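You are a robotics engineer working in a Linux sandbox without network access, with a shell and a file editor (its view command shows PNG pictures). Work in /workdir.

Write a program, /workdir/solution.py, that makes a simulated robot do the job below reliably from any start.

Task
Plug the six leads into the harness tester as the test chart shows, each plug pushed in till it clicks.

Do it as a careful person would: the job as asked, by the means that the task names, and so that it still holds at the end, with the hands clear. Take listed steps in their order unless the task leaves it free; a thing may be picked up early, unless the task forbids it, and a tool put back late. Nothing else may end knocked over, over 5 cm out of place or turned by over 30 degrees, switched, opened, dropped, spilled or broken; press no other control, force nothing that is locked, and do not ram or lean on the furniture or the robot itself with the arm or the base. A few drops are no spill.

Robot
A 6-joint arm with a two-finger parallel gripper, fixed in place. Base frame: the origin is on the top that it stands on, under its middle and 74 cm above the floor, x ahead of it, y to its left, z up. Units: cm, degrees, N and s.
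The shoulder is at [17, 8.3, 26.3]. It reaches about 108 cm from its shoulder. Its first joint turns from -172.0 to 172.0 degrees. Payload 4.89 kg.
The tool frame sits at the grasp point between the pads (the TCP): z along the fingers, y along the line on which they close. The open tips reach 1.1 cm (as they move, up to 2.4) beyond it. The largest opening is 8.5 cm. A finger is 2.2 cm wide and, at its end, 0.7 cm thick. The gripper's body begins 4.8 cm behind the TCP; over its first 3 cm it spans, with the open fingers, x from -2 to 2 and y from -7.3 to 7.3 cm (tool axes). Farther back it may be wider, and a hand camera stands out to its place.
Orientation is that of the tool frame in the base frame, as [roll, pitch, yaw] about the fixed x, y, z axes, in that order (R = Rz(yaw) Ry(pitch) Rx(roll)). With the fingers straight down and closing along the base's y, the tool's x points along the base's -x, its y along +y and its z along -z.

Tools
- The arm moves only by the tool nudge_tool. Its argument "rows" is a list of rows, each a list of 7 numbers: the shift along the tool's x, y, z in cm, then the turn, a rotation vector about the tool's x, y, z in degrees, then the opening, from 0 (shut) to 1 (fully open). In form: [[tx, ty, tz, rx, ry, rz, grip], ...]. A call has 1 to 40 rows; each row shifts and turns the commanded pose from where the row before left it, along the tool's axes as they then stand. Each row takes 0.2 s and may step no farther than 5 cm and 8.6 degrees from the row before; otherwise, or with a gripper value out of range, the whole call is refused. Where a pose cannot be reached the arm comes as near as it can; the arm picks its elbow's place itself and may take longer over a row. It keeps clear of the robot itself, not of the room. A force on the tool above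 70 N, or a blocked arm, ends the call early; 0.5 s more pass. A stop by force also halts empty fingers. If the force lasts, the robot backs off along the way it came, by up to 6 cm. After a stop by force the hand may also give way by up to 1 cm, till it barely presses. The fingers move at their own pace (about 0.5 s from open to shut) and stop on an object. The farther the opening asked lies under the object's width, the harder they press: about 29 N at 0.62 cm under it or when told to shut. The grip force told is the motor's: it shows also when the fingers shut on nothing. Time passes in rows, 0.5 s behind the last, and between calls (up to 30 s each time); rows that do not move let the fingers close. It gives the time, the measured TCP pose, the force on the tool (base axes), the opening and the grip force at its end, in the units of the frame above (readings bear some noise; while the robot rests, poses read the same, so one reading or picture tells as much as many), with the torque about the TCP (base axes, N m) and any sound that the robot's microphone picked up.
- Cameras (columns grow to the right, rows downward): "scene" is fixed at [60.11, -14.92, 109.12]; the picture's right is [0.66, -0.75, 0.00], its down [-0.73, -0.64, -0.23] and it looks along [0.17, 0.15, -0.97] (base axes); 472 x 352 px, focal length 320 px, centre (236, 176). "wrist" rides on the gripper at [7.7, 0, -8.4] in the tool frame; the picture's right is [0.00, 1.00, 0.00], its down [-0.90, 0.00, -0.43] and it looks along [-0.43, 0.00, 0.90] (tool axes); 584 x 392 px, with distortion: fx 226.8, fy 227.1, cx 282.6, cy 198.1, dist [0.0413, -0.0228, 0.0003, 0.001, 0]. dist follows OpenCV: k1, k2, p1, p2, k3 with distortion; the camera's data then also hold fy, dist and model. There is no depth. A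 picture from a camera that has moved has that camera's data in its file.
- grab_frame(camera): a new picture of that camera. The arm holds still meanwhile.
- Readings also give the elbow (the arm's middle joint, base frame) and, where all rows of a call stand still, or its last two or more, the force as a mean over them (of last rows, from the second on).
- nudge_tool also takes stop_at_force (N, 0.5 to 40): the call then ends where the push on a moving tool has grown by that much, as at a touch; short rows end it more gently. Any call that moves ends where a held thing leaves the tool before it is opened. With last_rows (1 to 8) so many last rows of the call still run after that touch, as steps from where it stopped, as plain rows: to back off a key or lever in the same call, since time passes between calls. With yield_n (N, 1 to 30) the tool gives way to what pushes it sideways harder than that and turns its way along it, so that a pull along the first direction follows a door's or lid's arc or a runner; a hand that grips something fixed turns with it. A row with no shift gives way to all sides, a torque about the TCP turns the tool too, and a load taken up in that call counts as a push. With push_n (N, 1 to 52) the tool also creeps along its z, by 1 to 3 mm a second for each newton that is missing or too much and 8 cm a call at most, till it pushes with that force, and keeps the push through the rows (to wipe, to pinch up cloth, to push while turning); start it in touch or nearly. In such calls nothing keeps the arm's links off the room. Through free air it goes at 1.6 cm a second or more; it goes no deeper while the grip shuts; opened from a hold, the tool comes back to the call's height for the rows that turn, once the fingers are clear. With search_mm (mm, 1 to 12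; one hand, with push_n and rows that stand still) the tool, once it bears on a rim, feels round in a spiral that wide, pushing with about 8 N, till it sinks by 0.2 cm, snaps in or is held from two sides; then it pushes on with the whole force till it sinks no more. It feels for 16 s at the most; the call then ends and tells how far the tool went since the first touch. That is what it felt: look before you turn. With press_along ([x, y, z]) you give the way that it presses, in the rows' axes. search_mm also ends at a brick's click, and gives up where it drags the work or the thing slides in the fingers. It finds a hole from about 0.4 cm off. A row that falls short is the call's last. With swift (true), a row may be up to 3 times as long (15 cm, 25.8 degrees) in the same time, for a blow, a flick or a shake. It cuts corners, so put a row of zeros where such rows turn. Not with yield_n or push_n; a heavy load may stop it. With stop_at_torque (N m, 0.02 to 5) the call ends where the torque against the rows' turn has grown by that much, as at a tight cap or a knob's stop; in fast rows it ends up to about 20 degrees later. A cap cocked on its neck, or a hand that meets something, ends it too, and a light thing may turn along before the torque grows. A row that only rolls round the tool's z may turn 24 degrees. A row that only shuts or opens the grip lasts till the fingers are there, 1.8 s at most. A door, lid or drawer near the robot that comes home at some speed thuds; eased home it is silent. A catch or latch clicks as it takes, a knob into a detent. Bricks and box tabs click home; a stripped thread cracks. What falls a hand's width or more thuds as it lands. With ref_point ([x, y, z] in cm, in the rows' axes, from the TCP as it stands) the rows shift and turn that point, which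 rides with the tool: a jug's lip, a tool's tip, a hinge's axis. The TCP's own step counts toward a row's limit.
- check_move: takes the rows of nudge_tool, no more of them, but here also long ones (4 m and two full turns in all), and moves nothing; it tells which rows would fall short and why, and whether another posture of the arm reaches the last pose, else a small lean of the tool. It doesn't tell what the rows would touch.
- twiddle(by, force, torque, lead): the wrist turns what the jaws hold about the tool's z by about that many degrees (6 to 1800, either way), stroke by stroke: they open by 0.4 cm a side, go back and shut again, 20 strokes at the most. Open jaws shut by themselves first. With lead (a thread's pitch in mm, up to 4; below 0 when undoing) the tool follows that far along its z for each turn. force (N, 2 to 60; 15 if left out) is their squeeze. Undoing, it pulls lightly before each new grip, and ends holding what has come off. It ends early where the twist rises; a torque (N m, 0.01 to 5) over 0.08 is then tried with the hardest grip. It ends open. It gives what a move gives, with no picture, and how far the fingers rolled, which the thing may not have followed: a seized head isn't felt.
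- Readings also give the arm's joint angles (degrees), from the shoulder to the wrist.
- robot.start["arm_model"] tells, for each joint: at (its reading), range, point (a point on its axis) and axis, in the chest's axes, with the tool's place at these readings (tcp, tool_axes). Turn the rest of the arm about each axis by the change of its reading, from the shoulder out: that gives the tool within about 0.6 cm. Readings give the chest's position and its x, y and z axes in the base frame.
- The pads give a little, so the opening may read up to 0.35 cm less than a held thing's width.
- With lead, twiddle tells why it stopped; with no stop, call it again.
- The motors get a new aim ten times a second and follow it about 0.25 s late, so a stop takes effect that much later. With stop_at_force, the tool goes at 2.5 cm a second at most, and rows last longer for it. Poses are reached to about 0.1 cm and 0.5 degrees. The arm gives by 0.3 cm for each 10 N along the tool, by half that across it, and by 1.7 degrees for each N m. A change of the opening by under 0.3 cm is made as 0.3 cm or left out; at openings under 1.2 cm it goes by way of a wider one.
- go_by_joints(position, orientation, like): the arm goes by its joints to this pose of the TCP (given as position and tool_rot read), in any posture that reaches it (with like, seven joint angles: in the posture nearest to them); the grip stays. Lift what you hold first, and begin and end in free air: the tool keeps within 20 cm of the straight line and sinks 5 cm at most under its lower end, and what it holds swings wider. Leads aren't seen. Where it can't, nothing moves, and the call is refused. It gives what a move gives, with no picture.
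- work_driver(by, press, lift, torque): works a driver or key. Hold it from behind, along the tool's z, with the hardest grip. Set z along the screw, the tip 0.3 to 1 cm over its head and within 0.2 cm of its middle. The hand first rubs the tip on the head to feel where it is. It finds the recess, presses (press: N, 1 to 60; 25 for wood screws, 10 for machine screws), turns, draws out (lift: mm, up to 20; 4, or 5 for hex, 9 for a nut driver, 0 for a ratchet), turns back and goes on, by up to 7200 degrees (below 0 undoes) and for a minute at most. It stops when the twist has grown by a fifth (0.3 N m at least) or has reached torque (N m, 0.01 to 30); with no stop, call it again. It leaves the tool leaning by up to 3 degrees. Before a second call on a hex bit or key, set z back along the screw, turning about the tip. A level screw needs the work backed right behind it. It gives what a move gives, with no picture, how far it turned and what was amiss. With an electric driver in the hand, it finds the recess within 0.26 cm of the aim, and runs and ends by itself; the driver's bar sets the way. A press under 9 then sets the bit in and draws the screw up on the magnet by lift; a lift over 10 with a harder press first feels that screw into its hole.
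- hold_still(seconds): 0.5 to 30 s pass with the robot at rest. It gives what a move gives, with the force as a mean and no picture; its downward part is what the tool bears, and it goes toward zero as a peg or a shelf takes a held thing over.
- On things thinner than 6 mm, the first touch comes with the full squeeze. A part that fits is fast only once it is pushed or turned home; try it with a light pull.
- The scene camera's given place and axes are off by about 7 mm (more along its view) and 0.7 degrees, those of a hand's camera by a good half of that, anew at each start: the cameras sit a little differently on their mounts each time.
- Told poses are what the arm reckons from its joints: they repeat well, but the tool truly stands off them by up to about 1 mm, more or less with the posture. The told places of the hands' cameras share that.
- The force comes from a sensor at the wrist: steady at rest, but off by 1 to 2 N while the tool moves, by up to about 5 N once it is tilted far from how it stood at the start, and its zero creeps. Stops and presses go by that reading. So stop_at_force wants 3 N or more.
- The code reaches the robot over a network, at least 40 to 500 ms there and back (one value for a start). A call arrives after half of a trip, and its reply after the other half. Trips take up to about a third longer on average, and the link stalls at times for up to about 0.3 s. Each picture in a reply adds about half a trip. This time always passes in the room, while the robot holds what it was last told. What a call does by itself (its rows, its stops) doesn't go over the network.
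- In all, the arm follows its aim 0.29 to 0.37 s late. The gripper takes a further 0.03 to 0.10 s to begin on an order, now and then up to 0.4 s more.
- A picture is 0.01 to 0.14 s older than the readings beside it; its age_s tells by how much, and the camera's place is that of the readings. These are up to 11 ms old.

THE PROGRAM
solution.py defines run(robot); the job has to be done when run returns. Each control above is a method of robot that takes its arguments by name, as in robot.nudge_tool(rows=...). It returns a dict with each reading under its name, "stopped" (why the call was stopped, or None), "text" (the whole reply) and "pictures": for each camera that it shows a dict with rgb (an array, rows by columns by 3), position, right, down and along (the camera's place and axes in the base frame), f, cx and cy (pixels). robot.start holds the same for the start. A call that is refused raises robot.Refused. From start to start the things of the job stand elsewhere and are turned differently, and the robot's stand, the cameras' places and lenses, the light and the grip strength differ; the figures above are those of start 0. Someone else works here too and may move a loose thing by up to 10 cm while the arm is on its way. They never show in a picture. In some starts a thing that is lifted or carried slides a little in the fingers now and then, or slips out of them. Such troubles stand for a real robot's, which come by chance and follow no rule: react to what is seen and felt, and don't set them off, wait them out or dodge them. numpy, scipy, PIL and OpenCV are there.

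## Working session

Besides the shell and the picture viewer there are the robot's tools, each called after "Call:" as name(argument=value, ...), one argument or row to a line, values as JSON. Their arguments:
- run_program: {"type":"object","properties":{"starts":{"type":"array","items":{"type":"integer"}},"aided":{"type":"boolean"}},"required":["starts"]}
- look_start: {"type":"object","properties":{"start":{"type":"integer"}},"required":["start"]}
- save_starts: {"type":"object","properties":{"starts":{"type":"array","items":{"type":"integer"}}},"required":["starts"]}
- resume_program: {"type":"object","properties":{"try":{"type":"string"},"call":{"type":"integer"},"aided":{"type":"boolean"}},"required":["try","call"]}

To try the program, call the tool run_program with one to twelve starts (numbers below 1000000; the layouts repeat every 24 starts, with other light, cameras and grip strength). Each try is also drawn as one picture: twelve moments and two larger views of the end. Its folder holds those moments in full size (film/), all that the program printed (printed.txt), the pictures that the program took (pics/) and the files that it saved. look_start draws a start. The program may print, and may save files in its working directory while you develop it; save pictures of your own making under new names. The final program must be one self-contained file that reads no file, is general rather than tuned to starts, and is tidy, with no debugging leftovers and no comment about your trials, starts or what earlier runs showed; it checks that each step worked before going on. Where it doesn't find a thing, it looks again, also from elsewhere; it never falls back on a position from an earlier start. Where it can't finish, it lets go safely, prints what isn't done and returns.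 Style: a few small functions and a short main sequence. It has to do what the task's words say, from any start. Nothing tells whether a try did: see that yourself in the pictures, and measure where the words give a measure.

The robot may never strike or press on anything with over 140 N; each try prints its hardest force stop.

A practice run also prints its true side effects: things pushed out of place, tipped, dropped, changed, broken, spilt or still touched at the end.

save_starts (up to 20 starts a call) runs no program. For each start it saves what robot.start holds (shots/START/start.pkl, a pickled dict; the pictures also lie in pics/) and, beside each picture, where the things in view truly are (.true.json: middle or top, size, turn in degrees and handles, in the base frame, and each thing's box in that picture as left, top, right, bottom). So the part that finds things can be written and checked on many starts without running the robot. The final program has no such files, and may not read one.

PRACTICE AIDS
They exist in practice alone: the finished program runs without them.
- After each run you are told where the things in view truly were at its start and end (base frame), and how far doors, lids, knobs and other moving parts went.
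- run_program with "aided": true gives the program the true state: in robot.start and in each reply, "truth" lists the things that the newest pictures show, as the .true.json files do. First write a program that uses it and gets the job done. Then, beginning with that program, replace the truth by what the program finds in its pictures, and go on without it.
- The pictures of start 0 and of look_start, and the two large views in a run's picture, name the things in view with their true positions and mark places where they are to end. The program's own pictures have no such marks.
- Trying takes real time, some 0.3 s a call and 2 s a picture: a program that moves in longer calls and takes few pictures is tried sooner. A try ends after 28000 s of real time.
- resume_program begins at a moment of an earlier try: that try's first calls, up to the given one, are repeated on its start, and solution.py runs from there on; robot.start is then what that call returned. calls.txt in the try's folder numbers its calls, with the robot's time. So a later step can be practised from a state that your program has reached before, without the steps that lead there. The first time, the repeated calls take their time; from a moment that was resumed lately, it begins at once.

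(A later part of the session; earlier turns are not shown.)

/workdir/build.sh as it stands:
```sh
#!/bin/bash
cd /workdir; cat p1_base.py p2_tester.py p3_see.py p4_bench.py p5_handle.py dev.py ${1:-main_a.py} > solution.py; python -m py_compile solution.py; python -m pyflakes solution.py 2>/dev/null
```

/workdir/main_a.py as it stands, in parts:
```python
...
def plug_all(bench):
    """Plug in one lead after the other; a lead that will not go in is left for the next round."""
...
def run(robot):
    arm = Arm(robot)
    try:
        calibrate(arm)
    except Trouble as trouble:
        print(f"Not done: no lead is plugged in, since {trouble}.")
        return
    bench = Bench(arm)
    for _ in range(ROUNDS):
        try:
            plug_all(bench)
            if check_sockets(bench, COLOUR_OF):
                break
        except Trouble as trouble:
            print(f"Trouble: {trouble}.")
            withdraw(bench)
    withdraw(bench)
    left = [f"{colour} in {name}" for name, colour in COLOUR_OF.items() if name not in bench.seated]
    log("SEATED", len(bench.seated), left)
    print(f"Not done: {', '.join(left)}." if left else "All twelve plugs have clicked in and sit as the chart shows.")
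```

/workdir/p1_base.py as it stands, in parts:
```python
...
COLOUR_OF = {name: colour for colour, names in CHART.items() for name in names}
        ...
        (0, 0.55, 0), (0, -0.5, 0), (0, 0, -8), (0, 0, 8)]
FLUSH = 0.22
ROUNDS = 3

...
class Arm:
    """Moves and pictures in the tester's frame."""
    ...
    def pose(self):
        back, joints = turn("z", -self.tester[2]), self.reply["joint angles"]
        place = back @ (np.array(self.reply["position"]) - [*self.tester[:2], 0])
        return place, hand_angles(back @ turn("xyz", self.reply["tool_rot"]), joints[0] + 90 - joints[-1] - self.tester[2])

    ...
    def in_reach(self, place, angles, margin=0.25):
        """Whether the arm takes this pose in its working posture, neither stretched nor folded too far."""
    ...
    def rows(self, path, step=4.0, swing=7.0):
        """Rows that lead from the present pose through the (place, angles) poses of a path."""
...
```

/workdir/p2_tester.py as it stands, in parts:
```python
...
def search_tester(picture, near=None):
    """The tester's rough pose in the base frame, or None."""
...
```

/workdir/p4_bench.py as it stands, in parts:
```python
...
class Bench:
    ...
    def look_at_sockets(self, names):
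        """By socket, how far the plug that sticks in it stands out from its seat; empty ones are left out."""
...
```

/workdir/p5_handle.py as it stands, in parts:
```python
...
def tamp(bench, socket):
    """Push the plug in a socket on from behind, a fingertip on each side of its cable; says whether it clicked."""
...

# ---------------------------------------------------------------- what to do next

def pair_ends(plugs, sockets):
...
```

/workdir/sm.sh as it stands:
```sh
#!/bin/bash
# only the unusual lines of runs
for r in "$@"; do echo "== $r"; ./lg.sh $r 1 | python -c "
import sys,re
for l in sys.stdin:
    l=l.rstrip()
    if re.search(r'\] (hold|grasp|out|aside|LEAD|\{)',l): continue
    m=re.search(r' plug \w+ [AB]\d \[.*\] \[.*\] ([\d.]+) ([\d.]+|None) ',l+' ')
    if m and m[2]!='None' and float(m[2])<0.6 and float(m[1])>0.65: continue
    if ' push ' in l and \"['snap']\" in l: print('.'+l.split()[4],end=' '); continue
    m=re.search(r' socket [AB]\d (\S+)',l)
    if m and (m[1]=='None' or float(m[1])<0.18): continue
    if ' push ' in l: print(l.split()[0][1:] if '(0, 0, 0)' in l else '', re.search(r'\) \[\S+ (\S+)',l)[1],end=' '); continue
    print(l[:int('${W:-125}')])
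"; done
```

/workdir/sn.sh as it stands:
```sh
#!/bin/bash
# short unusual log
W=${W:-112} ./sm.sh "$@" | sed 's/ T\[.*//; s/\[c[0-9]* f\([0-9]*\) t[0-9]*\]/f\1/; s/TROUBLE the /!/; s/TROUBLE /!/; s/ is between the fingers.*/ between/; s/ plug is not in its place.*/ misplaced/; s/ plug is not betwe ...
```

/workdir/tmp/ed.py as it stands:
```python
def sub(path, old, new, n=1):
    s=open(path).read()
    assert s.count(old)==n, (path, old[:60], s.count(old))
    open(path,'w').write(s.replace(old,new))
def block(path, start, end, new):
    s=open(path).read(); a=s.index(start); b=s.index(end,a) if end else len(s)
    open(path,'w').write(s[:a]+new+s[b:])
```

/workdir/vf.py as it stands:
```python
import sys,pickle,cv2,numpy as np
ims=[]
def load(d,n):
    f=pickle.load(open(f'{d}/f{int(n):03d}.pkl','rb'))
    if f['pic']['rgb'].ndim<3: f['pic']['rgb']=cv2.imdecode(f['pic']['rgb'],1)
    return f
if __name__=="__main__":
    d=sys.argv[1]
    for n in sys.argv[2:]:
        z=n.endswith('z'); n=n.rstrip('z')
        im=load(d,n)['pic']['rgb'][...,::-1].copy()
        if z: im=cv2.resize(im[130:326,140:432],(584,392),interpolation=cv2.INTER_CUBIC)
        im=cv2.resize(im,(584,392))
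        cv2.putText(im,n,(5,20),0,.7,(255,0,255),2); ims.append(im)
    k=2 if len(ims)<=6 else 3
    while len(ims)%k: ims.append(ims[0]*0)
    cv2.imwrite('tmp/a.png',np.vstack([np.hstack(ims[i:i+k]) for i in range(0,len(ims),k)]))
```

```bash
cd /workdir; grep -n 'f4[5-9] \|f5[0-9] ' runs/036_start56/log.txt | cut -c1-220; cat vg.py | head -30; python vg.py 036_start56:50,50z,51,51z,52,52z
```

```text
44:[c148 f45 t311 w324] plug yellow A3 [ 29.35 -17.07   0.8 ] [11.4  0.   0. ] 0.89 0.15 TRUE d[-0.03  0.    0.  ] yaw 11 tilt 90 z [0.0, 1.6]
45:[c152 f45 t320 w326] grasp [11.4  0.  32. ] 2.75 run-up 0 0.15 1.88 True
46:[c153 f46 t320 w327] hold 1.88 slid -0.1 turned 0.2 0.79 11 TRUE d[ 0.06 -0.14  0.02] yaw 11 tilt 90 z [0.0, 1.6]
47:[c153 f46 t320 w327] aside 0.04 0.12
48:[c153 f46 t320 w328] out [(0.02, 0, 0), (0.02, 0, 0)]
49:[c159 f47 t350 w353] hold 1.88 slid -0.07 turned -0.1 0.84 0 TRUE d[ 0.05 -0.05  0.03] yaw -0 tilt 90 z [5.0, 6.6]
50:[c159 f47 t350 w353] aside 0.0 0.12
51:[c161 f47 t357 w359] push A3 (0, 0, 0) [-0.03  0.79 -0.14] 1.88 ['snap'] True [-0.  0.  0.]
52:[c169 f50 t369 w369] plug yellow B4 [ 10.63 -21.59   0.8 ] [-93.1   0.    0. ] 0.87 0.09 TRUE d[ 0.03 -0.01  0.  ] yaw -93 tilt 90 z [0.0, 1.6]
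53:[c173 f50 t380 w372] grasp [-93.1   0.   32. ] 2.75 run-up 0 0.09 1.93 True
54:[c174 f51 t380 w373] hold 1.93 slid -0.13 turned -0.1 0.81 -93 TRUE d[-0.08  0.07 -0.01] yaw -93 tilt 90 z [0.0, 1.6]
55:[c174 f51 t380 w373] aside 0.04 0.12
56:[c174 f51 t380 w373] out [(0.01, 0, 0), (0.01, 0, 0)]
57:[c178 f52 t393 w387] hold 1.93 slid 0.03 turned 0.4 0.81 0 TRUE d[ 0.02  0.11 -0.08] yaw 1 tilt 100 z [4.5, 7.0]
58:[c178 f52 t393 w387] aside -0.03 0.12
59:[c180 f52 t398 w391] push B4 (0, 0, 0) [-0.05 -0.06 -0.04] 1.93 [] True [-0.  0.  0.]
60:[c182 f52 t402 w395] push B4 (0, 0, 0) [ 0.03 -0.11  0.23] 1.93 [] True [-0.  0.  0.]
61:[c184 f52 t407 w399] push B4 (0, 0, 0) [-0.    0.12 -0.32] 1.93 [] True [-0.  0.  0.]
62:[c186 f52 t412 w403] push B4 (0, 0, 0) [ 0.02 -0.06 -0.08] 1.93 [] True [-0. -4.  0.]
63:[c188 f52 t416 w406] push B4 (0, 0, 0) [-0.04 -0.07 -0.01] 1.93 [] True [-0.  4.  0.]
64:[c190 f52 t420 w410] push B4 (0, 0, 0) [-0.08 -0.05 -0.07] 1.93 [] True [-0.  0.  0.]
65:[c192 f52 t425 w413] push B4 (0, 0, 0) [ 0.06 -0.02 -0.04] 1.93 [] True [-0.  0.  0.]
66:[c194 f52 t429 w418] push B4 (0, 0, 0) [ 0.06 -0.12  0.45] 1.93 [] True [-0.  0.  0.]
67:[c196 f52 t434 w422] push B4 (0, 0, 0) [ 0.01 -0.12 -0.54] 1.93 [] True [-0.  0.  0.]
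68:[c198 f52 t438 w426] push B4 (0, 0, 0) [ 0.02 -0.04 -0.14] 1.93 [] True [-0. -8.  0.]
69:[c200 f52 t443 w429] push B4 (0, 0, 0) [ 0.   -0.04  0.  ] 1.93 [] True [-0.  8.  0.]
70:[c200 f52 t443 w429] failed the plug did not enter B4
71:[c201 f52 t445 w431] lay down [ 10.5 -21.6   0.8] [-93.   0.   0.] 0
72:[c204 f52 t459 w445] TROUBLE the plug did not enter B4
73:[c211 f54 t471 w451] socket B4 None TRUE d[ -5.37 -20.11  -3.85] yaw -91 tilt 90 z [0.0, 1.6]
74:[c217 f57 t478 w459] plug yellow B4 [ 10.69 -21.5    0.8 ] [-91.   0.   0.] 0.87 0.16 TRUE d[ 0.04 -0.02  0.  ] yaw -91 tilt 90 z [0.0, 1.6]
75:[c221 f57 t489 w462] grasp [-91.   0.  22.] 2.75 run-up 0 0.16 1.93 True
76:[c222 f58 t489 w463] hold 1.93 slid -0.05 turned 1.2 0.82 -91 TRUE d[ 0.01  0.04 -0.07] yaw -90 tilt 90 z [0.0, 1.6]
77:[c222 f58 t489 w463] aside 0.06 0.12
78:[c222 f58 t489 w463] out [(0.2, 0, 0), (0.16, 0, -2)]
79:[c226 f59 t502 w476] hold 1.93 slid 0.12 turned -0.6 0.82 0 TRUE d[-0.    0.14 -0.07] yaw -1 tilt 90 z [4.9, 6.5]
80:[c226 f59 t502 w476] aside -0.01 0.12
81:[c228 f59 t509 w483] push B4 (0, 0, 0) [-0.02  0.79 -0.  ] 1.88 ['snap'] True [-0.  0.  0.]
import sys,cv2,numpy as np
from vf import load
ims=[]
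for a in sys.argv[1:]:
    r,ns=a.split(':')
    for n in ns.split(','):
        z=n.endswith('z'); im=load('runs/'+r,n.rstrip('z'))['pic']['rgb'][...,::-1].copy()
        if z: im=cv2.resize(im[130:326,140:432],(584,392),interpolation=cv2.INTER_CUBIC)
        im=cv2.resize(im,(584,392))[:330]; cv2.putText(im,r+':'+n,(5,20),0,.6,(255,0,255),2); ims.append(im)
k=2 if len(ims)<=4 else 3
while len(ims)%k: ims.append(ims[0]*0)
cv2.imwrite('tmp/a.png',np.vstack([np.hstack(ims[i:i+k]) for i in range(0,len(ims),k)]))
```

```bash
cd /workdir; cat > tmp/e8.py <<'E'
exec(open('/workdir/tmp/ed.py').read())
sub('p1_base.py','''FLUSH = 0.22
ROUNDS = 3''','''FLUSH = 0.22
ROUNDS = 4''')
sub('p5_handle.py','''# ---------------------------------------------------------------- what to do next
''','''def press_flush(bench):
    """Push once more on the plugs that stand out farther than the rest; a black plug's outline comes out a little short."""
    gaps = {name: gap + 0.07 * (COLOUR_OF[name] == "black") for name, gap in bench.look_at_sockets(bench.seated).items()}
    for name, gap in gaps.items():
        if gap > np.median(list(gaps.values())) + 0.07:
            tamp(bench, name)


# ---------------------------------------------------------------- what to do next
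''')
sub('main_a.py','''    for _ in range(ROUNDS):
        try:
            plug_all(bench)
''','''    for number in range(ROUNDS):
        try:
            plug_all(bench)
            if number == 0:
                press_flush(bench)
''')
E
python tmp/e8.py; ./build.sh
```

```text
(no output)
```

Call:
run_program(
  starts=[72,75,76,79,81,83,85,88,91,92,93,94],
  aided=true,
)

```text
start 72: the program ran to its end; ended at 1758 s after 738 calls; force stops 0; side effects: none; picture: runs/037_start72/film.png
truly, at the start (base frame, cm): red lead middle [87.7, 4.2, 0.3]; red plug middle [79.6, 13.5, 0.8], turned 27.0 degrees; red plug middle [84.5, 16.2, 0.8], turned 28.0 degrees; blue lead middle [45.6, -8.7, 0.3]; blue plug middle [44.7, 3.7, 0.8], turned -9.0 degrees; blue plug middle [50.3, 2.8, 0.8], turned -9.0 degrees; yellow lead middle [100.0, -0.8, 0.3]; yellow plug middle [102.4, 11.4, 0.8], turned -24.0 degrees; yellow plug middle [107.5, 9.0, 0.8], turned -24.0 degrees; white lead middle [62.9, -6.7, 0.3]; white plug middle [57.2, 4.3, 0.8], turned 14.0 degrees; white plug middle [62.7, 5.7, 0.8], turned 14.0 degrees; orange lead middle [68.0, 1.7, 0.3]; orange plug middle [67.0, 14.6, 0.8], turned -28.0 degrees; orange plug middle [72.0, 11.9, 0.8], turned -28.0 degrees; black lead middle [90.7, -3.2, 0.4]
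truly, at the end (base frame, cm): red lead middle [68.1, 10.7, 2.2]; red plug middle [51.5, 18.1, 4.6], turned 0.0 degrees; red plug middle [83.7, 18.1, 4.6], turned 0.0 degrees; blue lead middle [67.6, 7.7, 2.4]; blue plug middle [55.7, 18.1, 4.6], turned 0.0 degrees; blue plug middle [79.5, 18.1, 4.6], turned 0.0 degrees; yellow lead middle [76.7, 10.0, 2.6]; yellow plug middle [59.9, 18.1, 4.6], turned 1.0 degrees; yellow plug middle [92.1, 18.1, 4.6], turned 0.0 degrees; white lead middle [80.2, 9.8, 3.0]; white plug middle [64.1, 18.1, 4.6], turned 0.0 degrees; white plug middle [96.3, 18.1, 4.6], turned 0.0 degrees; orange lead middle [83.8, 10.6, 2.7]; orange plug middle [68.3, 18.1, 4.6], turned 0.0 degrees; orange plug middle [100.5, 18.1, 4.6], turned 0.0 degrees; black lead middle [81.9, 7.7, 2.0]
All twelve plugs have clicked in and sit as the chart shows.

start 75: the program ran to its end; ended at 846 s after 376 calls; force stops 0; side effects: none; picture: runs/037_start75/film.png
truly, at the start (base frame, cm): red lead middle [78.2, -2.7, 0.3]; red plug middle [76.8, 9.6, 0.8], turned -6.0 degrees; red plug middle [82.4, 9.0, 0.8], turned -6.0 degrees; blue lead middle [37.7, 8.5, 0.3]; blue plug middle [36.3, 20.8, 0.8], turned -7.0 degrees; blue plug middle [41.9, 20.2, 0.8], turned -7.0 degrees; yellow lead middle [102.8, -7.0, 0.3]; yellow plug middle [102.0, 5.4, 0.8], turned -9.0 degrees; yellow plug middle [107.5, 4.5, 0.8], turned -9.0 degrees; white lead middle [54.6, -6.7, 0.3]; white plug middle [55.4, 5.7, 0.8], turned -17.0 degrees; white plug middle [60.7, 4.1, 0.8], turned -17.0 degrees; orange lead middle [71.8, 4.3, 0.3]; orange plug middle [70.7, 16.7, 0.8], turned -8.0 degrees; orange plug middle [76.2, 15.9, 0.8], turned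 -8.0 degrees; black lead middle [96.5, 0.4, 0.3]
truly, at the end (base frame, cm): red lead middle [68.2, 10.4, 2.4]; red plug middle [51.5, 18.1, 4.6], turned 1.0 degrees; red plug middle [83.7, 18.1, 4.6], turned 0.0 degrees; blue lead middle [67.8, 7.7, 2.7]; blue plug middle [55.7, 18.1, 4.6], turned 0.0 degrees; blue plug middle [79.5, 18.1, 4.6], turned 0.0 degrees; yellow lead middle [76.0, 9.7, 3.2]; yellow plug middle [59.9, 18.1, 4.6], turned 0.0 degrees; yellow plug middle [92.1, 18.1, 4.6], turned 0.0 degrees; white lead middle [80.2, 9.7, 3.3]; white plug middle [64.1, 18.1, 4.6], turned 0.0 degrees; white plug middle [96.3, 18.1, 4.6], turned 0.0 degrees; orange lead middle [83.7, 11.2, 2.3]; orange plug middle [68.3, 18.1, 4.6], turned 0.0 degrees; orange plug middle [100.5, 18.1, 4.6], turned 0.0 degrees; black lead middle [80.2, 6.7, 2.2]
All twelve plugs have clicked in and sit as the chart shows.

start 76: the program ran to its end; ended at 937 s after 358 calls; force stops 0; side effects: none; picture: runs/037_start76/film.png
truly, at the start (base frame, cm): red lead middle [87.5, -4.0, 0.3]; blue lead middle [38.5, 4.5, 0.3]; blue plug middle [42.3, 16.3, 0.8], turned -31.0 degrees; blue plug middle [47.1, 13.4, 0.8], turned -31.0 degrees; yellow lead middle [103.6, 5.0, 0.3]; white lead middle [52.9, -7.2, 0.3]; white plug middle [56.6, 4.6, 0.8], turned -30.0 degrees; white plug middle [61.4, 1.8, 0.8], turned -30.0 degrees; orange lead middle [64.5, 0.9, 0.3]; orange plug middle [64.7, 9.8, 0.8], turned -28.0 degrees; black lead middle [85.0, 3.7, 0.9]
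truly, at the end (base frame, cm): red lead middle [67.7, 10.0, 2.2]; red plug middle [51.5, 18.1, 4.6], turned 0.0 degrees; red plug middle [83.7, 18.1, 4.5], turned 0.0 degrees; blue lead middle [67.8, 7.6, 3.1]; blue plug middle [55.7, 18.1, 4.6], turned 0.0 degrees; blue plug middle [79.5, 18.1, 4.6], turned 0.0 degrees; yellow lead middle [75.9, 9.6, 3.4]; yellow plug middle [59.9, 18.1, 4.6], turned 0.0 degrees; yellow plug middle [92.1, 18.1, 4.6], turned 0.0 degrees; white lead middle [80.1, 9.6, 3.5]; white plug middle [64.1, 18.1, 4.6], turned 0.0 degrees; white plug middle [96.3, 18.1, 4.6], turned 0.0 degrees; orange lead middle [84.9, 10.9, 2.6]; orange plug middle [68.3, 18.1, 4.6], turned 0.0 degrees; orange plug middle [100.5, 18.1, 4.6], turned 0.0 degrees; black lead middle [80.6, 6.7, 2.3]
All twelve plugs have clicked in and sit as the chart shows.

start 79: the program ran to its end; ended at 879 s after 342 calls; force stops 0; side effects: none; picture: runs/037_start79/film.png
truly, at the start (base frame, cm): red lead middle [82.0, 0.5, 0.3]; red plug middle [82.6, 12.7, 0.8], turned -15.0 degrees; red plug middle [88.0, 11.7, 0.8], turned -17.0 degrees; blue lead middle [40.7, 0.7, 0.3]; blue plug middle [38.1, 12.8, 0.8], turned -1.0 degrees; blue plug middle [43.7, 12.7, 0.8], turned -1.0 degrees; yellow lead middle [99.2, -3.8, 0.5]; yellow plug middle [104.4, 7.5, 0.8], turned -38.0 degrees; yellow plug middle [108.8, 4.2, 0.8], turned -40.0 degrees; white lead middle [60.7, -7.1, 0.3]; white plug middle [57.9, 4.9, 0.8], turned 0.0 degrees; white plug middle [63.5, 4.9, 0.8], turned 0.0 degrees; orange lead middle [71.4, -5.4, 0.3]; orange plug middle [68.9, 6.8, 0.8], turned 2.0 degrees; orange plug middle [72.8, 6.5, 0.8], turned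 7.0 degrees; black lead middle [103.5, -2.5, 0.4]
truly, at the end (base frame, cm): red lead middle [67.8, 10.4, 2.2]; red plug middle [51.5, 18.1, 4.6], turned 0.0 degrees; red plug middle [83.7, 18.1, 4.6], turned 0.0 degrees; blue lead middle [67.6, 7.8, 2.2]; blue plug middle [55.7, 18.1, 4.6], turned 0.0 degrees; blue plug middle [79.5, 18.1, 4.6], turned 0.0 degrees; yellow lead middle [76.0, 9.7, 3.1]; yellow plug middle [59.9, 18.1, 4.6], turned 1.0 degrees; yellow plug middle [92.1, 18.1, 4.6], turned 0.0 degrees; white lead middle [80.2, 10.0, 2.5]; white plug middle [64.1, 18.1, 4.6], turned 0.0 degrees; white plug middle [96.3, 18.1, 4.6], turned 0.0 degrees; orange lead middle [84.4, 10.1, 2.2]; orange plug middle [68.3, 18.1, 4.6], turned 0.0 degrees; orange plug middle [100.5, 18.1, 4.6], turned 0.0 degrees; black lead middle [80.5, 7.2, 2.5]
All twelve plugs have clicked in and sit as the chart shows.

start 81: the program crashed; ended at 2502 s after 1279 calls; force stops 0; side effects: none; picture: runs/037_start81/film.png
truly, at the start (base frame, cm): red lead middle [83.5, -5.9, 0.4]; red plug middle [77.9, 5.2, 0.8], turned 15.0 degrees; red plug middle [83.3, 6.4, 0.8], turned 14.0 degrees; blue lead middle [45.7, -3.6, 0.3]; blue plug middle [41.2, 8.0, 0.8], turned 8.0 degrees; blue plug middle [46.7, 8.8, 0.8], turned 8.0 degrees; yellow lead middle [106.1, -3.9, 0.3]; white lead middle [63.4, -5.8, 0.3]; white plug middle [55.6, 3.8, 0.8], turned 26.0 degrees; white plug middle [60.6, 6.3, 0.8], turned 26.0 degrees; orange lead middle [75.4, 4.3, 0.5]; orange plug middle [72.3, 16.3, 0.8], turned -1.0 degrees; orange plug middle [77.9, 16.2, 0.8], turned -1.0 degrees; black lead middle [89.7, -3.9, 0.4]; black plug middle [89.6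, 8.4, 0.8], turned -12.0 degrees; black plug middle [95.0, 7.3, 0.8], turned -14.0 degrees
truly, at the end (base frame, cm): red lead middle [68.1, 10.0, 2.5]; red plug middle [83.7, 18.1, 4.6], turned -1.0 degrees; blue lead middle [67.8, 9.8, 3.3]; blue plug middle [79.5, 18.1, 4.6], turned 0.0 degrees; yellow lead middle [76.0, 10.0, 2.5]; yellow plug middle [92.1, 18.1, 4.6], turned -1.0 degrees; white lead middle [80.1, 9.9, 2.8]; white plug middle [96.3, 18.1, 4.6], turned 0.0 degrees; orange lead middle [84.6, 9.9, 2.2]; orange plug middle [100.5, 18.1, 4.6], turned 0.0 degrees; black lead middle [63.4, -0.8, 1.7]; black plug middle [75.5, 2.3, 1.0], turned 133.0 degrees
Traceback (most recent call last):
  File "solution.py", line 1560, in run
    plug_all(bench)
    ~~~~~~~~^^^^^^^
  File "solution.py", line 1537, in plug_all
    if not all(plug_in(bench, colour) for _ in range(2) if bench.open_sockets(colour)):
           ~~~^^^^^^^^^^^^^^^^^^^^^^^^^^^^^^^^^^^^^^^^^^^^^^^^^^^^^^^^^^^^^^^^^^^^^^^^
  File "solution.py", line 1537, in <genexpr>
    if not all(plug_in(bench, colour) for _ in range(2) if bench.open_sockets(colour)):
               ~~~~~~~^^^^^^^^^^^^^^^
  File "solution.py", line 1435, in plug_in
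    plugs = bench.find(colour)
  File "solution.py", line 778, in find
    finds += find_plugs(self.look_from(np.array(camera, float)), colour)
                        ~~~~~~~~~~~~~~^^^^^^^^^^^^^^^^^^^^^^^^^
  File "solution.py", line 759, in look_from
    self.travel(pose, FULL_OPEN)
    ~~~~~~~~~~~^^^^^^^^^^^^^^^^^
  File "solution.py", line 741, in travel
    return arm.move(*between, goal)
           ~~~~~~~~^^^^^^^^^^^^^^^^
  File "solution.py", line 211, in move
    self.reply = self.call("nudge_tool", rows=rows[first:first + 40], **limit)
                 ~~~~~~~~~^^^^^^^^^^^^^^^^^^^^^^^^^^^^^^^^^^^^^^^^^^^^^^^^^^^^
  File "solution.py", line 197, in call
    reply = getattr(self.robot, control)(**arguments)
  File "solution.py", line 1483, in call
    if r.get('clock', 0) > CAP: log('CAPPED', sorted(set(COLOUR_OF) - s.bench.seated)); raise RuntimeError('cap')
                                                                                        ^^^^^^^^^^^^^^^^^^^^^^^^^
RuntimeError: cap

start 83: the program ran to its end; ended at 1935 s after 866 calls; force stops 0; side effects: none; picture: runs/037_start83/film.png
truly, at the start (base frame, cm): red lead middle [82.1, 2.3, 0.3]; red plug middle [81.0, 14.6, 0.8], turned -8.0 degrees; red plug middle [86.5, 13.8, 0.8], turned -8.0 degrees; blue lead middle [40.4, 0.8, 0.3]; blue plug middle [39.3, 13.2, 0.8], turned -8.0 degrees; blue plug middle [44.8, 12.4, 0.8], turned -8.0 degrees; yellow lead middle [99.4, -7.0, 0.5]; yellow plug middle [103.2, 4.4, 0.8], turned -38.0 degrees; yellow plug middle [109.0, 1.6, 0.8], turned -33.0 degrees; white lead middle [56.0, -1.6, 0.3]; white plug middle [52.6, 10.3, 0.8], turned 3.0 degrees; white plug middle [58.2, 10.6, 0.8], turned 3.0 degrees; orange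 lead middle [69.2, 0.4, 0.3]; orange plug middle [65.6, 12.3, 0.8], turned 4.0 degrees; orange plug middle [71.2, 12.6, 0.8], turned 4.0 degrees; black lead middle [98.4, -7.6, 0.5]
truly, at the end (base frame, cm): red lead middle [68.0, 10.7, 2.1]; red plug middle [51.6, 18.1, 4.6], turned 2.0 degrees; red plug middle [83.7, 18.1, 4.6], turned 0.0 degrees; blue lead middle [68.1, 8.1, 2.1]; blue plug middle [55.7, 18.1, 4.6], turned 0.0 degrees; blue plug middle [79.5, 18.1, 4.6], turned 0.0 degrees; yellow lead middle [78.8, 12.5, 3.6]; yellow plug middle [60.3, 17.9, 4.6], turned 12.0 degrees; yellow plug middle [92.1, 17.9, 4.7], turned 1.0 degrees; white lead middle [80.4, 10.2, 2.3]; white plug middle [64.1, 18.1, 4.6], turned 0.0 degrees; white plug middle [96.3, 18.1, 4.6], turned 0.0 degrees; orange lead middle [84.1, 10.2, 2.2]; orange plug middle [68.3, 18.1, 4.6], turned 0.0 degrees; orange plug middle [100.5, 18.1, 4.6], turned 0.0 degrees; black lead middle [80.6, 12.8, 4.7]
All twelve plugs have clicked in and sit as the chart shows.

start 85: the program crashed; ended at 2501 s after 1114 calls; force stops 0; side effects: ht red a is still touched; picture: runs/037_start85/film.png
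truly, at the start (base frame, cm): red lead middle [82.9, -3.8, 0.4]; red plug middle [78.4, 7.8, 0.8], turned 9.0 degrees; red plug middle [84.2, 8.6, 0.8], turned 6.0 degrees; blue lead middle [50.9, -7.7, 0.3]; blue plug middle [45.9, 3.7, 0.8], turned 10.0 degrees; blue plug middle [51.4, 4.7, 0.8], turned 10.0 degrees; yellow lead middle [100.5, -2.5, 0.3]; yellow plug middle [107.7, 7.7, 0.8], turned -22.0 degrees; white lead middle [61.8, 4.8, 0.3]; white plug middle [56.2, 15.9, 0.8], turned 14.0 degrees; white plug middle [61.6, 17.1, 0.8], turned 14.0 degrees; orange lead middle [79.8, 2.5, 0.3]; orange plug middle [72.8, 12.5, 0.8], turned 21.0 degrees; orange plug middle [77.9, 14.8, 0.8], turned 22.0 degrees; black lead middle [85.7, 3.2, 0.5]; black plug middle [84.1, 15.1, 0.8], turned -2.0 degrees
truly, at the end (base frame, cm): red lead middle [57.9, 10.9, 2.4]; red plug middle [54.0, 0.5, 0.9], turned 34.0 degrees; blue lead middle [68.7, 8.2, 2.6]; blue plug middle [79.5, 18.1, 4.6], turned 0.0 degrees; yellow lead middle [76.0, 9.7, 3.2]; white lead middle [79.6, 10.7, 2.7]; orange lead middle [84.2, 9.7, 2.5]; black lead middle [78.9, 7.4, 1.7]; black plug middle [72.5, 18.1, 4.6], turned 0.0 degrees
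Traceback (most recent call last):
  File "solution.py", line 1560, in run
    plug_all(bench)
    ~~~~~~~~^^^^^^^
  File "solution.py", line 1537, in plug_all
    if not all(plug_in(bench, colour) for _ in range(2) if bench.open_sockets(colour)):
           ~~~^^^^^^^^^^^^^^^^^^^^^^^^^^^^^^^^^^^^^^^^^^^^^^^^^^^^^^^^^^^^^^^^^^^^^^^^
  File "solution.py", line 1537, in <genexpr>
    if not all(plug_in(bench, colour) for _ in range(2) if bench.open_sockets(colour)):
               ~~~~~~~^^^^^^^^^^^^^^^
  File "solution.py", line 1447, in plug_in
    insert(bench, grasp, sights, socket)
    ~~~~~~^^^^^^^^^^^^^^^^^^^^^^^^^^^^^^
  File "solution.py", line 1326, in insert
    grasp = slide_out(bench, pick_up(bench, grasp), sights)
                             ~~~~~~~^^^^^^^^^^^^^^
  File "solution.py", line 1299, in pick_up
    grasp, width = planned, take(bench, planned)
                            ~~~~^^^^^^^^^^^^^^^^
  File "solution.py", line 977, in take
    return arm.grip(opening)
           ~~~~~~~~^^^^^^^^^
  File "solution.py", line 226, in grip
    self.reply = self.call("nudge_tool", rows=[[0, 0, 0, 0, 0, 0, opening / FULL_OPEN]])
                 ~~~~~~~~~^^^^^^^^^^^^^^^^^^^^^^^^^^^^^^^^^^^^^^^^^^^^^^^^^^^^^^^^^^^^^^
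  File "solution.py", line 197, in call
    reply = getattr(self.robot, control)(**arguments)
  File "solution.py", line 1483, in call
    if r.get('clock', 0) > CAP: log('CAPPED', sorted(set(COLOUR_OF) - s.bench.seated)); raise RuntimeError('cap')
                                                                                        ^^^^^^^^^^^^^^^^^^^^^^^^^
RuntimeError: cap

start 88: the program crashed; ended at 2500 s after 1295 calls; force stops 0; side effects: none; picture: runs/037_start88/film.png
truly, at the start (base frame, cm): red lead middle [88.7, 2.4, 0.3]; red plug middle [79.4, 10.7, 0.8], turned 35.0 degrees; red plug middle [84.0, 13.9, 0.8], turned 35.0 degrees; blue lead middle [36.8, -1.5, 0.3]; blue plug middle [41.0, 10.1, 0.8], turned -33.0 degrees; blue plug middle [45.7, 7.1, 0.8], turned -33.0 degrees; yellow lead middle [105.6, -2.9, 0.3]; yellow plug middle [102.8, 9.2, 0.8], turned 0.0 degrees; yellow plug middle [108.4, 9.2, 0.8], turned 0.0 degrees; white lead middle [54.0, 4.5, 0.3]; white plug middle [56.5, 16.6, 0.8], turned -25.0 degrees; white plug middle [61.6, 14.3, 0.8], turned -25.0 degrees; orange lead middle [70.1, -2.1, 0.3]; orange plug middle [66.6, 9.8, 0.8], turned 3.0 degrees; orange plug middle [72.2, 10.1, 0.8], turned 3.0 degrees; black lead middle [99.2, 3.7, 0.3]
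truly, at the end (base frame, cm): red lead middle [67.9, 10.2, 2.2]; red plug middle [51.6, 18.1, 4.6], turned 2.0 degrees; red plug middle [83.7, 18.1, 4.6], turned 0.0 degrees; blue lead middle [67.7, 7.6, 2.8]; blue plug middle [55.7, 18.1, 4.6], turned 0.0 degrees; blue plug middle [79.5, 18.1, 4.6], turned 0.0 degrees; yellow lead middle [75.9, 9.6, 3.6]; yellow plug middle [59.9, 18.1, 4.6], turned 0.0 degrees; yellow plug middle [92.1, 18.1, 4.6], turned 0.0 degrees; white lead middle [79.9, 10.0, 2.3]; white plug middle [64.2, 18.1, 4.6], turned 2.0 degrees; white plug middle [96.3, 18.1, 4.6], turned 0.0 degrees; orange lead middle [77.2, 13.8, 2.5]; orange plug middle [63.7, 17.6, 1.1], turned -128.0 degrees; orange plug middle [96.5, 13.4, 0.9], turned 86.0 degrees; black lead middle [78.7, 10.2, 2.8]
Traceback (most recent call last):
  File "solution.py", line 1560, in run
    plug_all(bench)
    ~~~~~~~~^^^^^^^
  File "solution.py", line 1537, in plug_all
    if not all(plug_in(bench, colour) for _ in range(2) if bench.open_sockets(colour)):
           ~~~^^^^^^^^^^^^^^^^^^^^^^^^^^^^^^^^^^^^^^^^^^^^^^^^^^^^^^^^^^^^^^^^^^^^^^^^
  File "solution.py", line 1537, in <genexpr>
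    if not all(plug_in(bench, colour) for _ in range(2) if bench.open_sockets(colour)):
               ~~~~~~~^^^^^^^^^^^^^^^
  File "solution.py", line 1435, in plug_in
    plugs = bench.find(colour)
  File "solution.py", line 778, in find
    finds += find_plugs(self.look_from(np.array(camera, float)), colour)
                        ~~~~~~~~~~~~~~^^^^^^^^^^^^^^^^^^^^^^^^^
  File "solution.py", line 759, in look_from
    self.travel(pose, FULL_OPEN)
    ~~~~~~~~~~~^^^^^^^^^^^^^^^^^
  File "solution.py", line 741, in travel
    return arm.move(*between, goal)
           ~~~~~~~~^^^^^^^^^^^^^^^^
  File "solution.py", line 211, in move
    self.reply = self.call("nudge_tool", rows=rows[first:first + 40], **limit)
                 ~~~~~~~~~^^^^^^^^^^^^^^^^^^^^^^^^^^^^^^^^^^^^^^^^^^^^^^^^^^^^
  File "solution.py", line 197, in call
    reply = getattr(self.robot, control)(**arguments)
  File "solution.py", line 1483, in call
    if r.get('clock', 0) > CAP: log('CAPPED', sorted(set(COLOUR_OF) - s.bench.seated)); raise RuntimeError('cap')
                                                                                        ^^^^^^^^^^^^^^^^^^^^^^^^^
RuntimeError: cap

start 91: the program ran to its end; ended at 4 s after 2 calls; force stops 0; side effects: none; picture: runs/037_start91/film.png
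truly, at the start (base frame, cm): red lead middle [30.4, 59.6, 0.3]; red plug middle [18.9, 55.0, 0.8], turned 99.0 degrees; red plug middle [18.0, 60.5, 0.8], turned 99.0 degrees; blue lead middle [41.7, 16.7, 0.4]; blue plug middle [29.4, 17.7, 0.8], turned 72.0 degrees; blue plug middle [31.0, 23.1, 0.9], turned 72.0 degrees; yellow lead middle [34.8, 88.2, 0.3]; yellow plug middle [24.4, 81.4, 0.8], turned 110.0 degrees; yellow plug middle [22.5, 86.7, 0.8], turned 110.0 degrees; white lead middle [29.9, 23.0, 0.3]; white plug middle [17.6, 21.7, 0.8], turned 83.0 degrees; white plug middle [18.3, 27.2, 0.8], turned 83.0 degrees; orange lead middle [40.0, 47.7, 0.3]; orange plug middle [27.9, 45.1, 0.8], turned 89.0 degrees; orange plug middle [28.0, 50.7, 0.8], turned 89.0 degrees; black lead middle [34.0, 67.7, 0.3]
truly, at the end (base frame, cm): red lead middle [30.4, 59.6, 0.3]; red plug middle [18.9, 55.0, 0.8], turned 99.0 degrees; red plug middle [18.0, 60.5, 0.8], turned 99.0 degrees; blue lead middle [41.7, 16.7, 0.4]; blue plug middle [29.4, 17.7, 0.8], turned 72.0 degrees; blue plug middle [31.0, 23.1, 0.9], turned 72.0 degrees; yellow lead middle [34.8, 88.2, 0.3]; yellow plug middle [24.4, 81.4, 0.8], turned 110.0 degrees; yellow plug middle [22.5, 86.7, 0.8], turned 110.0 degrees; white lead middle [29.9, 23.0, 0.3]; white plug middle [17.6, 21.7, 0.8], turned 83.0 degrees; white plug middle [18.3, 27.2, 0.8], turned 83.0 degrees; orange lead middle [40.0, 47.7, 0.3]; orange plug middle [27.9, 45.1, 0.8], turned 89.0 degrees; orange plug middle [28.0, 50.7, 0.8], turned 89.0 degrees; black lead middle [34.0, 67.7, 0.3]
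Not done: no lead is plugged in, since the arm did not get to a pose.

start 92: the program ran to its end; ended at 983 s after 453 calls; force stops 0; side effects: none; picture: runs/037_start92/film.png
truly, at the start (base frame, cm): red lead middle [77.0, -2.1, 0.3]; red plug middle [77.7, 10.3, 0.8], turned -16.0 degrees; red plug middle [83.0, 8.7, 0.8], turned -16.0 degrees; blue lead middle [37.8, 9.4, 0.3]; blue plug middle [37.5, 21.7, 0.8], turned -12.0 degrees; blue plug middle [43.0, 20.6, 0.8], turned -12.0 degrees; yellow lead middle [101.8, -6.4, 0.3]; yellow plug middle [104.3, 5.8, 0.8], turned -25.0 degrees; yellow plug middle [109.4, 3.5, 0.8], turned -25.0 degrees; white lead middle [59.4, -6.9, 0.4]; white plug middle [53.5, 4.9, 0.8], turned 17.0 degrees; white plug middle [60.5, 4.8, 0.8], turned 13.0 degrees; orange lead middle [65.3, 4.6, 0.3]; orange plug middle [62.9, 16.4, 0.8], turned -3.0 degrees; orange plug middle [68.6, 16.9, 0.8], turned -3.0 degrees; black lead middle [91.2, -5.7, 0.3]
truly, at the end (base frame, cm): red lead middle [67.7, 10.0, 2.4]; red plug middle [51.5, 18.1, 4.6], turned 0.0 degrees; red plug middle [83.7, 18.1, 4.6], turned 0.0 degrees; blue lead middle [67.7, 7.7, 2.5]; blue plug middle [55.7, 18.1, 4.6], turned 0.0 degrees; blue plug middle [79.5, 18.1, 4.6], turned 0.0 degrees; yellow lead middle [76.0, 9.7, 3.0]; yellow plug middle [59.9, 18.1, 4.5], turned 0.0 degrees; yellow plug middle [92.1, 18.1, 4.6], turned 0.0 degrees; white lead middle [80.2, 9.8, 3.2]; white plug middle [64.1, 18.1, 4.6], turned 0.0 degrees; white plug middle [96.3, 18.1, 4.6], turned 0.0 degrees; orange lead middle [84.2, 10.0, 2.9]; orange plug middle [68.3, 18.1, 4.6], turned 0.0 degrees; orange plug middle [100.5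, 18.1, 4.6], turned 0.0 degrees; black lead middle [80.3, 6.8, 2.0]
All twelve plugs have clicked in and sit as the chart shows.

start 93: the program ran to its end; ended at 5 s after 2 calls; force stops 0; side effects: none; picture: runs/037_start93/film.png
truly, at the start (base frame, cm): red lead middle [34.8, 58.7, 0.3]; red plug middle [23.0, 55.1, 0.8], turned 94.0 degrees; red plug middle [22.6, 60.7, 0.8], turned 94.0 degrees; blue lead middle [46.5, 20.2, 0.3]; blue plug middle [34.4, 17.9, 0.8], turned 88.0 degrees; blue plug middle [34.6, 23.5, 0.8], turned 88.0 degrees; yellow lead middle [32.1, 84.1, 0.6]; yellow plug middle [19.7, 85.3, 0.8], turned 70.0 degrees; yellow plug middle [21.6, 90.6, 0.8], turned 72.0 degrees; white lead middle [33.8, 27.7, 0.3]; white plug middle [21.2, 26.5, 0.8], turned 78.0 degrees; white plug middle [22.4, 32.0, 0.8], turned 78.0 degrees; orange lead middle [32.5, 45.5, 0.3]; orange plug middle [20.4, 42.6, 0.8], turned 91.0 degrees; orange plug middle [20.4, 48.2, 0.8], turned 91.0 degrees; black lead middle [32.4, 80.0, 0.3]
truly, at the end (base frame, cm): red lead middle [34.8, 58.7, 0.3]; red plug middle [23.0, 55.1, 0.8], turned 94.0 degrees; red plug middle [22.6, 60.7, 0.8], turned 94.0 degrees; blue lead middle [46.5, 20.2, 0.3]; blue plug middle [34.4, 17.9, 0.8], turned 88.0 degrees; blue plug middle [34.6, 23.5, 0.8], turned 88.0 degrees; yellow lead middle [32.1, 84.1, 0.6]; yellow plug middle [19.7, 85.3, 0.8], turned 70.0 degrees; yellow plug middle [21.6, 90.6, 0.8], turned 72.0 degrees; white lead middle [33.8, 27.7, 0.3]; white plug middle [21.2, 26.5, 0.8], turned 78.0 degrees; white plug middle [22.4, 32.0, 0.8], turned 78.0 degrees; orange lead middle [32.5, 45.5, 0.3]; orange plug middle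 [20.4, 42.6, 0.8], turned 91.0 degrees; orange plug middle [20.4, 48.2, 0.8], turned 91.0 degrees; black lead middle [32.4, 80.0, 0.3]
Not done: no lead is plugged in, since the arm did not get to a pose.

start 94: the program ran to its end; ended at 920 s after 363 calls; force stops 0; side effects: none; picture: runs/037_start94/film.png
truly, at the start (base frame, cm): red lead middle [52.9, -9.2, 0.3]; red plug middle [43.2, -16.9, 0.8], turned 116.0 degrees; red plug middle [40.8, -11.9, 0.8], turned 116.0 degrees; blue lead middle [85.5, -36.3, 0.3]; blue plug middle [77.9, -46.1, 0.8], turned 129.0 degrees; blue plug middle [74.4, -41.8, 0.8], turned 129.0 degrees; yellow lead middle [48.2, 21.0, 0.0]; yellow plug middle [43.2, 9.7, 0.8], turned 142.0 degrees; yellow plug middle [38.6, 13.1, 0.8], turned 143.0 degrees; white lead middle [74.8, -10.9, 0.3]; white plug middle [71.6, -22.8, 0.8], turned 152.0 degrees; white plug middle [66.7, -20.2, 0.8], turned 152.0 degrees; orange lead middle [64.9, -15.8, 0.3]; orange plug middle [60.1, -27.6, 0.8], turned 137.0 degrees; orange plug middle [55.9, -23.8, 0.8], turned 137.0 degrees; black lead middle [42.5, 9.4, 0.3]
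truly, at the end (base frame, cm): red lead middle [57.9, -22.8, 2.3]; red plug middle [63.9, -40.0, 4.6], turned 136.0 degrees; red plug middle [41.2, -17.3, 4.6], turned 135.0 degrees; blue lead middle [59.7, -21.2, 2.7]; blue plug middle [61.0, -37.1, 4.6], turned 135.0 degrees; blue plug middle [44.1, -20.3, 4.6], turned 135.0 degrees; yellow lead middle [52.4, -16.9, 2.8]; yellow plug middle [58.0, -34.1, 4.6], turned 135.0 degrees; yellow plug middle [35.2, -11.4, 4.6], turned 135.0 degrees; white lead middle [49.5, -13.8, 3.4]; white plug middle [55.0, -31.1, 4.6], turned 135.0 degrees; white plug middle [32.2, -8.4, 4.6], turned 135.0 degrees; orange lead middle [46.1, -11.7, 2.4]; orange plug middle [52.1, -28.2, 4.6], turned 135.0 degrees; orange plug middle [29.3, -5.4, 4.6], turned 135.0 degrees; black lead middle [51.7, -11.7, 2.3]
All twelve plugs have clicked in and sit as the chart shows.
```

```bash
cd /workdir; cat runs/037_start91/calls.txt | cut -c1-400; cat runs/037_start93/calls.txt | cut -c1-400; diff <(sed -n '/^def calibrate/,$p' old/v6b/p2_tester.py) <(sed -n '/^def calibrate/,$p' p2_tester.py); python - <<'E'
import pickle
for n in (14,19,21,8,22,0):
    s=pickle.load(open(f'shots/{n}/start.pkl','rb')); print(n,s['position'],s['tool_rot'],s['joint angles'])
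E
```

```text
1 3.2 s nudge_tool
2 4.2 s nudge_tool
1 3.1 s nudge_tool
2 4.5 s nudge_tool
14 [44.29, 32.46, 36.74] [180.0, -0.1, -180.0] [24.8, 0.0, 0.0, 101.5, 101.5, 90.0, 24.8]
19 [8.96, 55.24, 31.07] [-180.0, 0.0, -180.0] [72.9, 9.1, 0.0, 100.3, 109.4, 90.0, 73.0]
21 [0.37, 64.64, 29.76] [-179.9, 0.0, 179.9] [83.1, 22.2, 0.0, 85.1, 107.3, 90.0, 83.1]
8 [58.46, -26.31, 34.61] [-180.0, 0.0, 180.0] [-39.8, 12.2, 0.0, 91.1, 103.3, 90.0, -39.7]
22 [37.44, 10.5, 30.58] [180.0, 0.0, 179.8] [-5.4, -24.4, 0.0, 129.5, 105.2, 90.0, -5.3]
0 [47.41, -32.63, 38.96] [-180.0, 0.0, -180.0] [-53.0, 2.9, 0.0, 95.3, 98.3, 90.0, -53.0]
```

```bash
cd /workdir; for s in 81; do ./sn.sh 037_start$s | cut -c1-150 | head -90; done
```

```text
== 037_start81
.A5 f35 plug red A1 [5.44 -13.03 0.8] [2 0 0] 0.61 1.44
f37 pull red nose 1.1 0.64 ['red'] [5.4 -10.9 2.8] [2 0 12] lift 0.3 by [-3.1 3.8]
f37 pinch 1.4
f40 plug red A1 [3.34 -12.32 0.8] [2.2 0 0] 0.65 0.67
.A1 f45 plug red B2 [7.93 -11.46 0.8] [-58.6 0 0] 0.83 1.14
f47 pull black nose 0.99 0.42 ['black'] [13.2 -10.1 2.6] [-54 0 0] lift 0.3 by [5.9 1.6]
f47 pinch 1.43
f50 plug red B2 [7.54 -10.54 0.8] [-72.7 0 0] 0.86 1.11
f52 !red missed
f57 plug red B2 [6.98 -9.95 0.8] [-68.6 0 0] 0.85 0.6
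f58 regrip [-69 0 0] 1.92
.B2 .A3 .B4 f88 plug black A6 [16.6 -12.63 0.8] [-78.8 0 0] 0.45 0.61
f91 regrip [-79 0 0] 1.65
f92 !black misplaced
f99 plug black A6 [17.43 -12.04 0.8] [-99.8 0 0] 0.8 0.83
f101 regrip [-100 14 0] 2.35
f101 regrip [-100 -14 0] 1.59
f102 lay down [23.2 -8 0.8] [-80 0 0] 30
f106 plug black A6 [21.84 -8.61 0.9] [-81.1 20.7 -6.8] 0.65 0.43
f107 !another lead between
f116 plug black A6 [22.15 -8.6 1.32] [-74.2 -0 3.5] 0.56 0.21
f117 !another lead between
f133 plug black B3 [18.16 -18.16 0.8] [-114.8 0 0] 0.63 0.35
f134 lay down [30.4 -15.5 0.8] [-87 0 0] -30
f138 regrip [-86 0 0] 1.65
f139 lay down [24 -13.7 0.8] [-76 0 0] 30
f142 plug black B3 [24.56 -13.41 0.8] [-90 0 0] 0.73 0.97
f144 pull black nose 0.17 0.38 ['black'] [25.4 -13.4 2.8] [90 0 -22] lift 0.3 by [1.9 -4.3]
f144 pinch 2.27
f148 lay down [29.1 -12.7 0.8] [-82 0 0] 30
.B5 .A4 c547 -0.03 c549 -0.08 c551 0.27  0.22 c554 0.16 c556 -0.02 c558 -0 c560 0.02 c562 -0.06 c564 -0.1 c566 0 c568 -0.01 f169 failed the plug did n
f169 lay down [-29.3 -10.8 0.8] [9 0 0] 0
f169 !plug did not enter B1
c618 -0.16 c620 -0.16 .A2 .B1 f221 plug black A6 [22.16 -10.4 1.19] [-112.9 18.8 -8.4] 0.37 1.1
c721 0.53  0.57  0.87 f225 tamp A6 [] p[-3.43 -3.48 6.17] a
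f239 plug black A6 [0.73 -2.34 1.96] [-47.5 -0 1.8] 0.55 0.61
f240 regrip [-30 0 2] 1.92
c778 0.14 c780 0.16 c782 0.17 c784 0.16 c786 0.18 c788 0.16 c790 0.17 c792 0.19 c794 0.18 c796 0.18 c798 0.18 f242 failed the plug did not enter A6
f242 lay down [-1 -5.6 1.9] [-26 0 2] 0
f242 !plug did not enter A6
f258 plug black B3 [1.6 -5.07 1.45] [155.9 0 -28.5] 0.51 0.97
f260 pull black nose 0.92 0.52 [] [0.6 -6.4 2.6] [142 0 -29] lift 0.3 by [-4.6 -0.1]
f260 pinch 1.92
f260 pull stopped p[-0.02 -6.39 3.07] a[141.3 0 -28.8] F[-1.2 -0.7 0.7]
f272 plug black B3 [1.25 -5.18 1.22] [143.7 0 -27.3] 0.44 1.08
f272 ['heard: pop']
f273 !black misplaced
f296 plug black B3 [1.16 -5.34 1.21] [150.8 0 -18.1] 0.46 0.89
f297 !black misplaced
f313 plug black B3 [1.53 -5.19 1.35] [147.3 -0 -21.1] 0.46 0.96
f316 !black misplaced
f332 plug black B3 [1.69 -5.11 1.31] [149.2 0 -21.1] 0.47 1.21
f335 !black misplaced
f351 plug black B3 [2.54 -3.03 1.53] [-15.5 0 -15.1] 0.66 1.02
c1072 0.31  0.35  1.12 f353 tamp B3 [] p[11.84 -3.45 6.09] a
c1113 0.13 c1115 0.29  0.27  0.55 f363 tamp B1 [] p[3.5 -3.43 6.03] a
.B1 f401 plug black A6 [2.96 -4.9 1.39] [-37.7 0 -26.3] 0.59 2.13
f403 pull black 2.85 0.54 [] [-9.6 -17.7 2.7] [-2 0 25] lift 0.7 by [-3.7 -12.9]
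f415 plug black B3 [2.64 -16.82 0.8] [-26.5 0 0] 0.64 0.17
f416 lay down [-0.7 -17.9 0.8] [-18 0 0] 30
f425 CAPPED ['A6', 'B3']
```

Call:
save_starts(
  starts=[91,93],
)

```text
shots/91: start.pkl, pics/000_scene.true.json, pics/000_wrist.true.json
shots/93: start.pkl, pics/000_scene.true.json, pics/000_wrist.true.json
```

```bash
cd /workdir; cat > tmp/t9.py <<'E'
import sys,pickle,numpy as np
src=''.join(open(f'/workdir/{f}.py').read() for f in ('p1_base','p2_tester','p3_see','p4_bench','p5_handle'))
exec(src)
def log(*a): pass
class R: pass
for n in sys.argv[1:]:
    s=pickle.load(open(f'/workdir/shots/{n}/start.pkl','rb')); r=R(); r.start=s
    arm=Arm(r)
    poses=[search_tester(p) for p in s['pictures'].values()]
    print(n,poses, s['joint angles'])
    arm.tester=next(p for p in poses if p is not None)
    place,angles=arm.pose(); print(place,angles)
    path=([np.clip(place[0], -15, 10), min(place[1], -18), place[2]], angles), ([0, -24, 22], (0, 0, 50))
    print(len(arm.rows(path)),[arm.in_reach(np.array(p[0]),p[1]) for p in path])
E
sleep 5; python tmp/t9.py 91 93 19 21 14
```

```text
91 [array([-36.,  17., -49.]), None] [49.1, 9.6, 0.0, 97.0, 106.4, 90.0, 49.2]
[19.41299932 72.70866563 32.82      ] [1.389e+02 1.000e-01 0.000e+00]
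50 [np.False_, np.True_]
93 [array([-37.,  17., -49.]), None] [43.4, 4.2, 0.0, 96.8, 101.0, 90.0, 43.4]
[25.52241398 72.3136307  36.95      ] [1.39e+02 1.00e-01 0.00e+00]
51 [np.False_, np.True_]
19 [array([15., 57., 92.]), None] [72.9, 9.1, 0.0, 100.3, 109.4, 90.0, 73.0]
[-1.5481349   6.09774371 31.07      ] [-2.00000000e+00  2.54444375e-14 -1.98784668e-16]
15 [np.True_, np.True_]
21 [array([17., 51., 90.]), None] [83.1, 22.2, 0.0, 85.1, 107.3, 90.0, 83.1]
[13.64 16.63 29.76] [-0.1  0.1  0. ]
17 [np.True_, np.True_]
14 [array([11., 46., 90.]), None] [24.8, 0.0, 0.0, 101.5, 101.5, 90.0, 24.8]
[-13.54 -33.29  36.74] [2.84217094e-14 0.00000000e+00 1.00000000e-01]
9 [np.True_, np.True_]
```

```bash
cd /workdir; python - <<'E'
import cv2,numpy as np
ims=[]
for n in (91,93):
    a=cv2.imread(f'shots/{n}/pics/000_scene.png'); b=cv2.imread(f'shots/{n}/pics/000_wrist.png')
    ims.append(np.hstack([cv2.resize(a,(526,392)),b]))
cv2.imwrite('tmp/a.png',np.vstack(ims))
E
```

```text
(no output)
```

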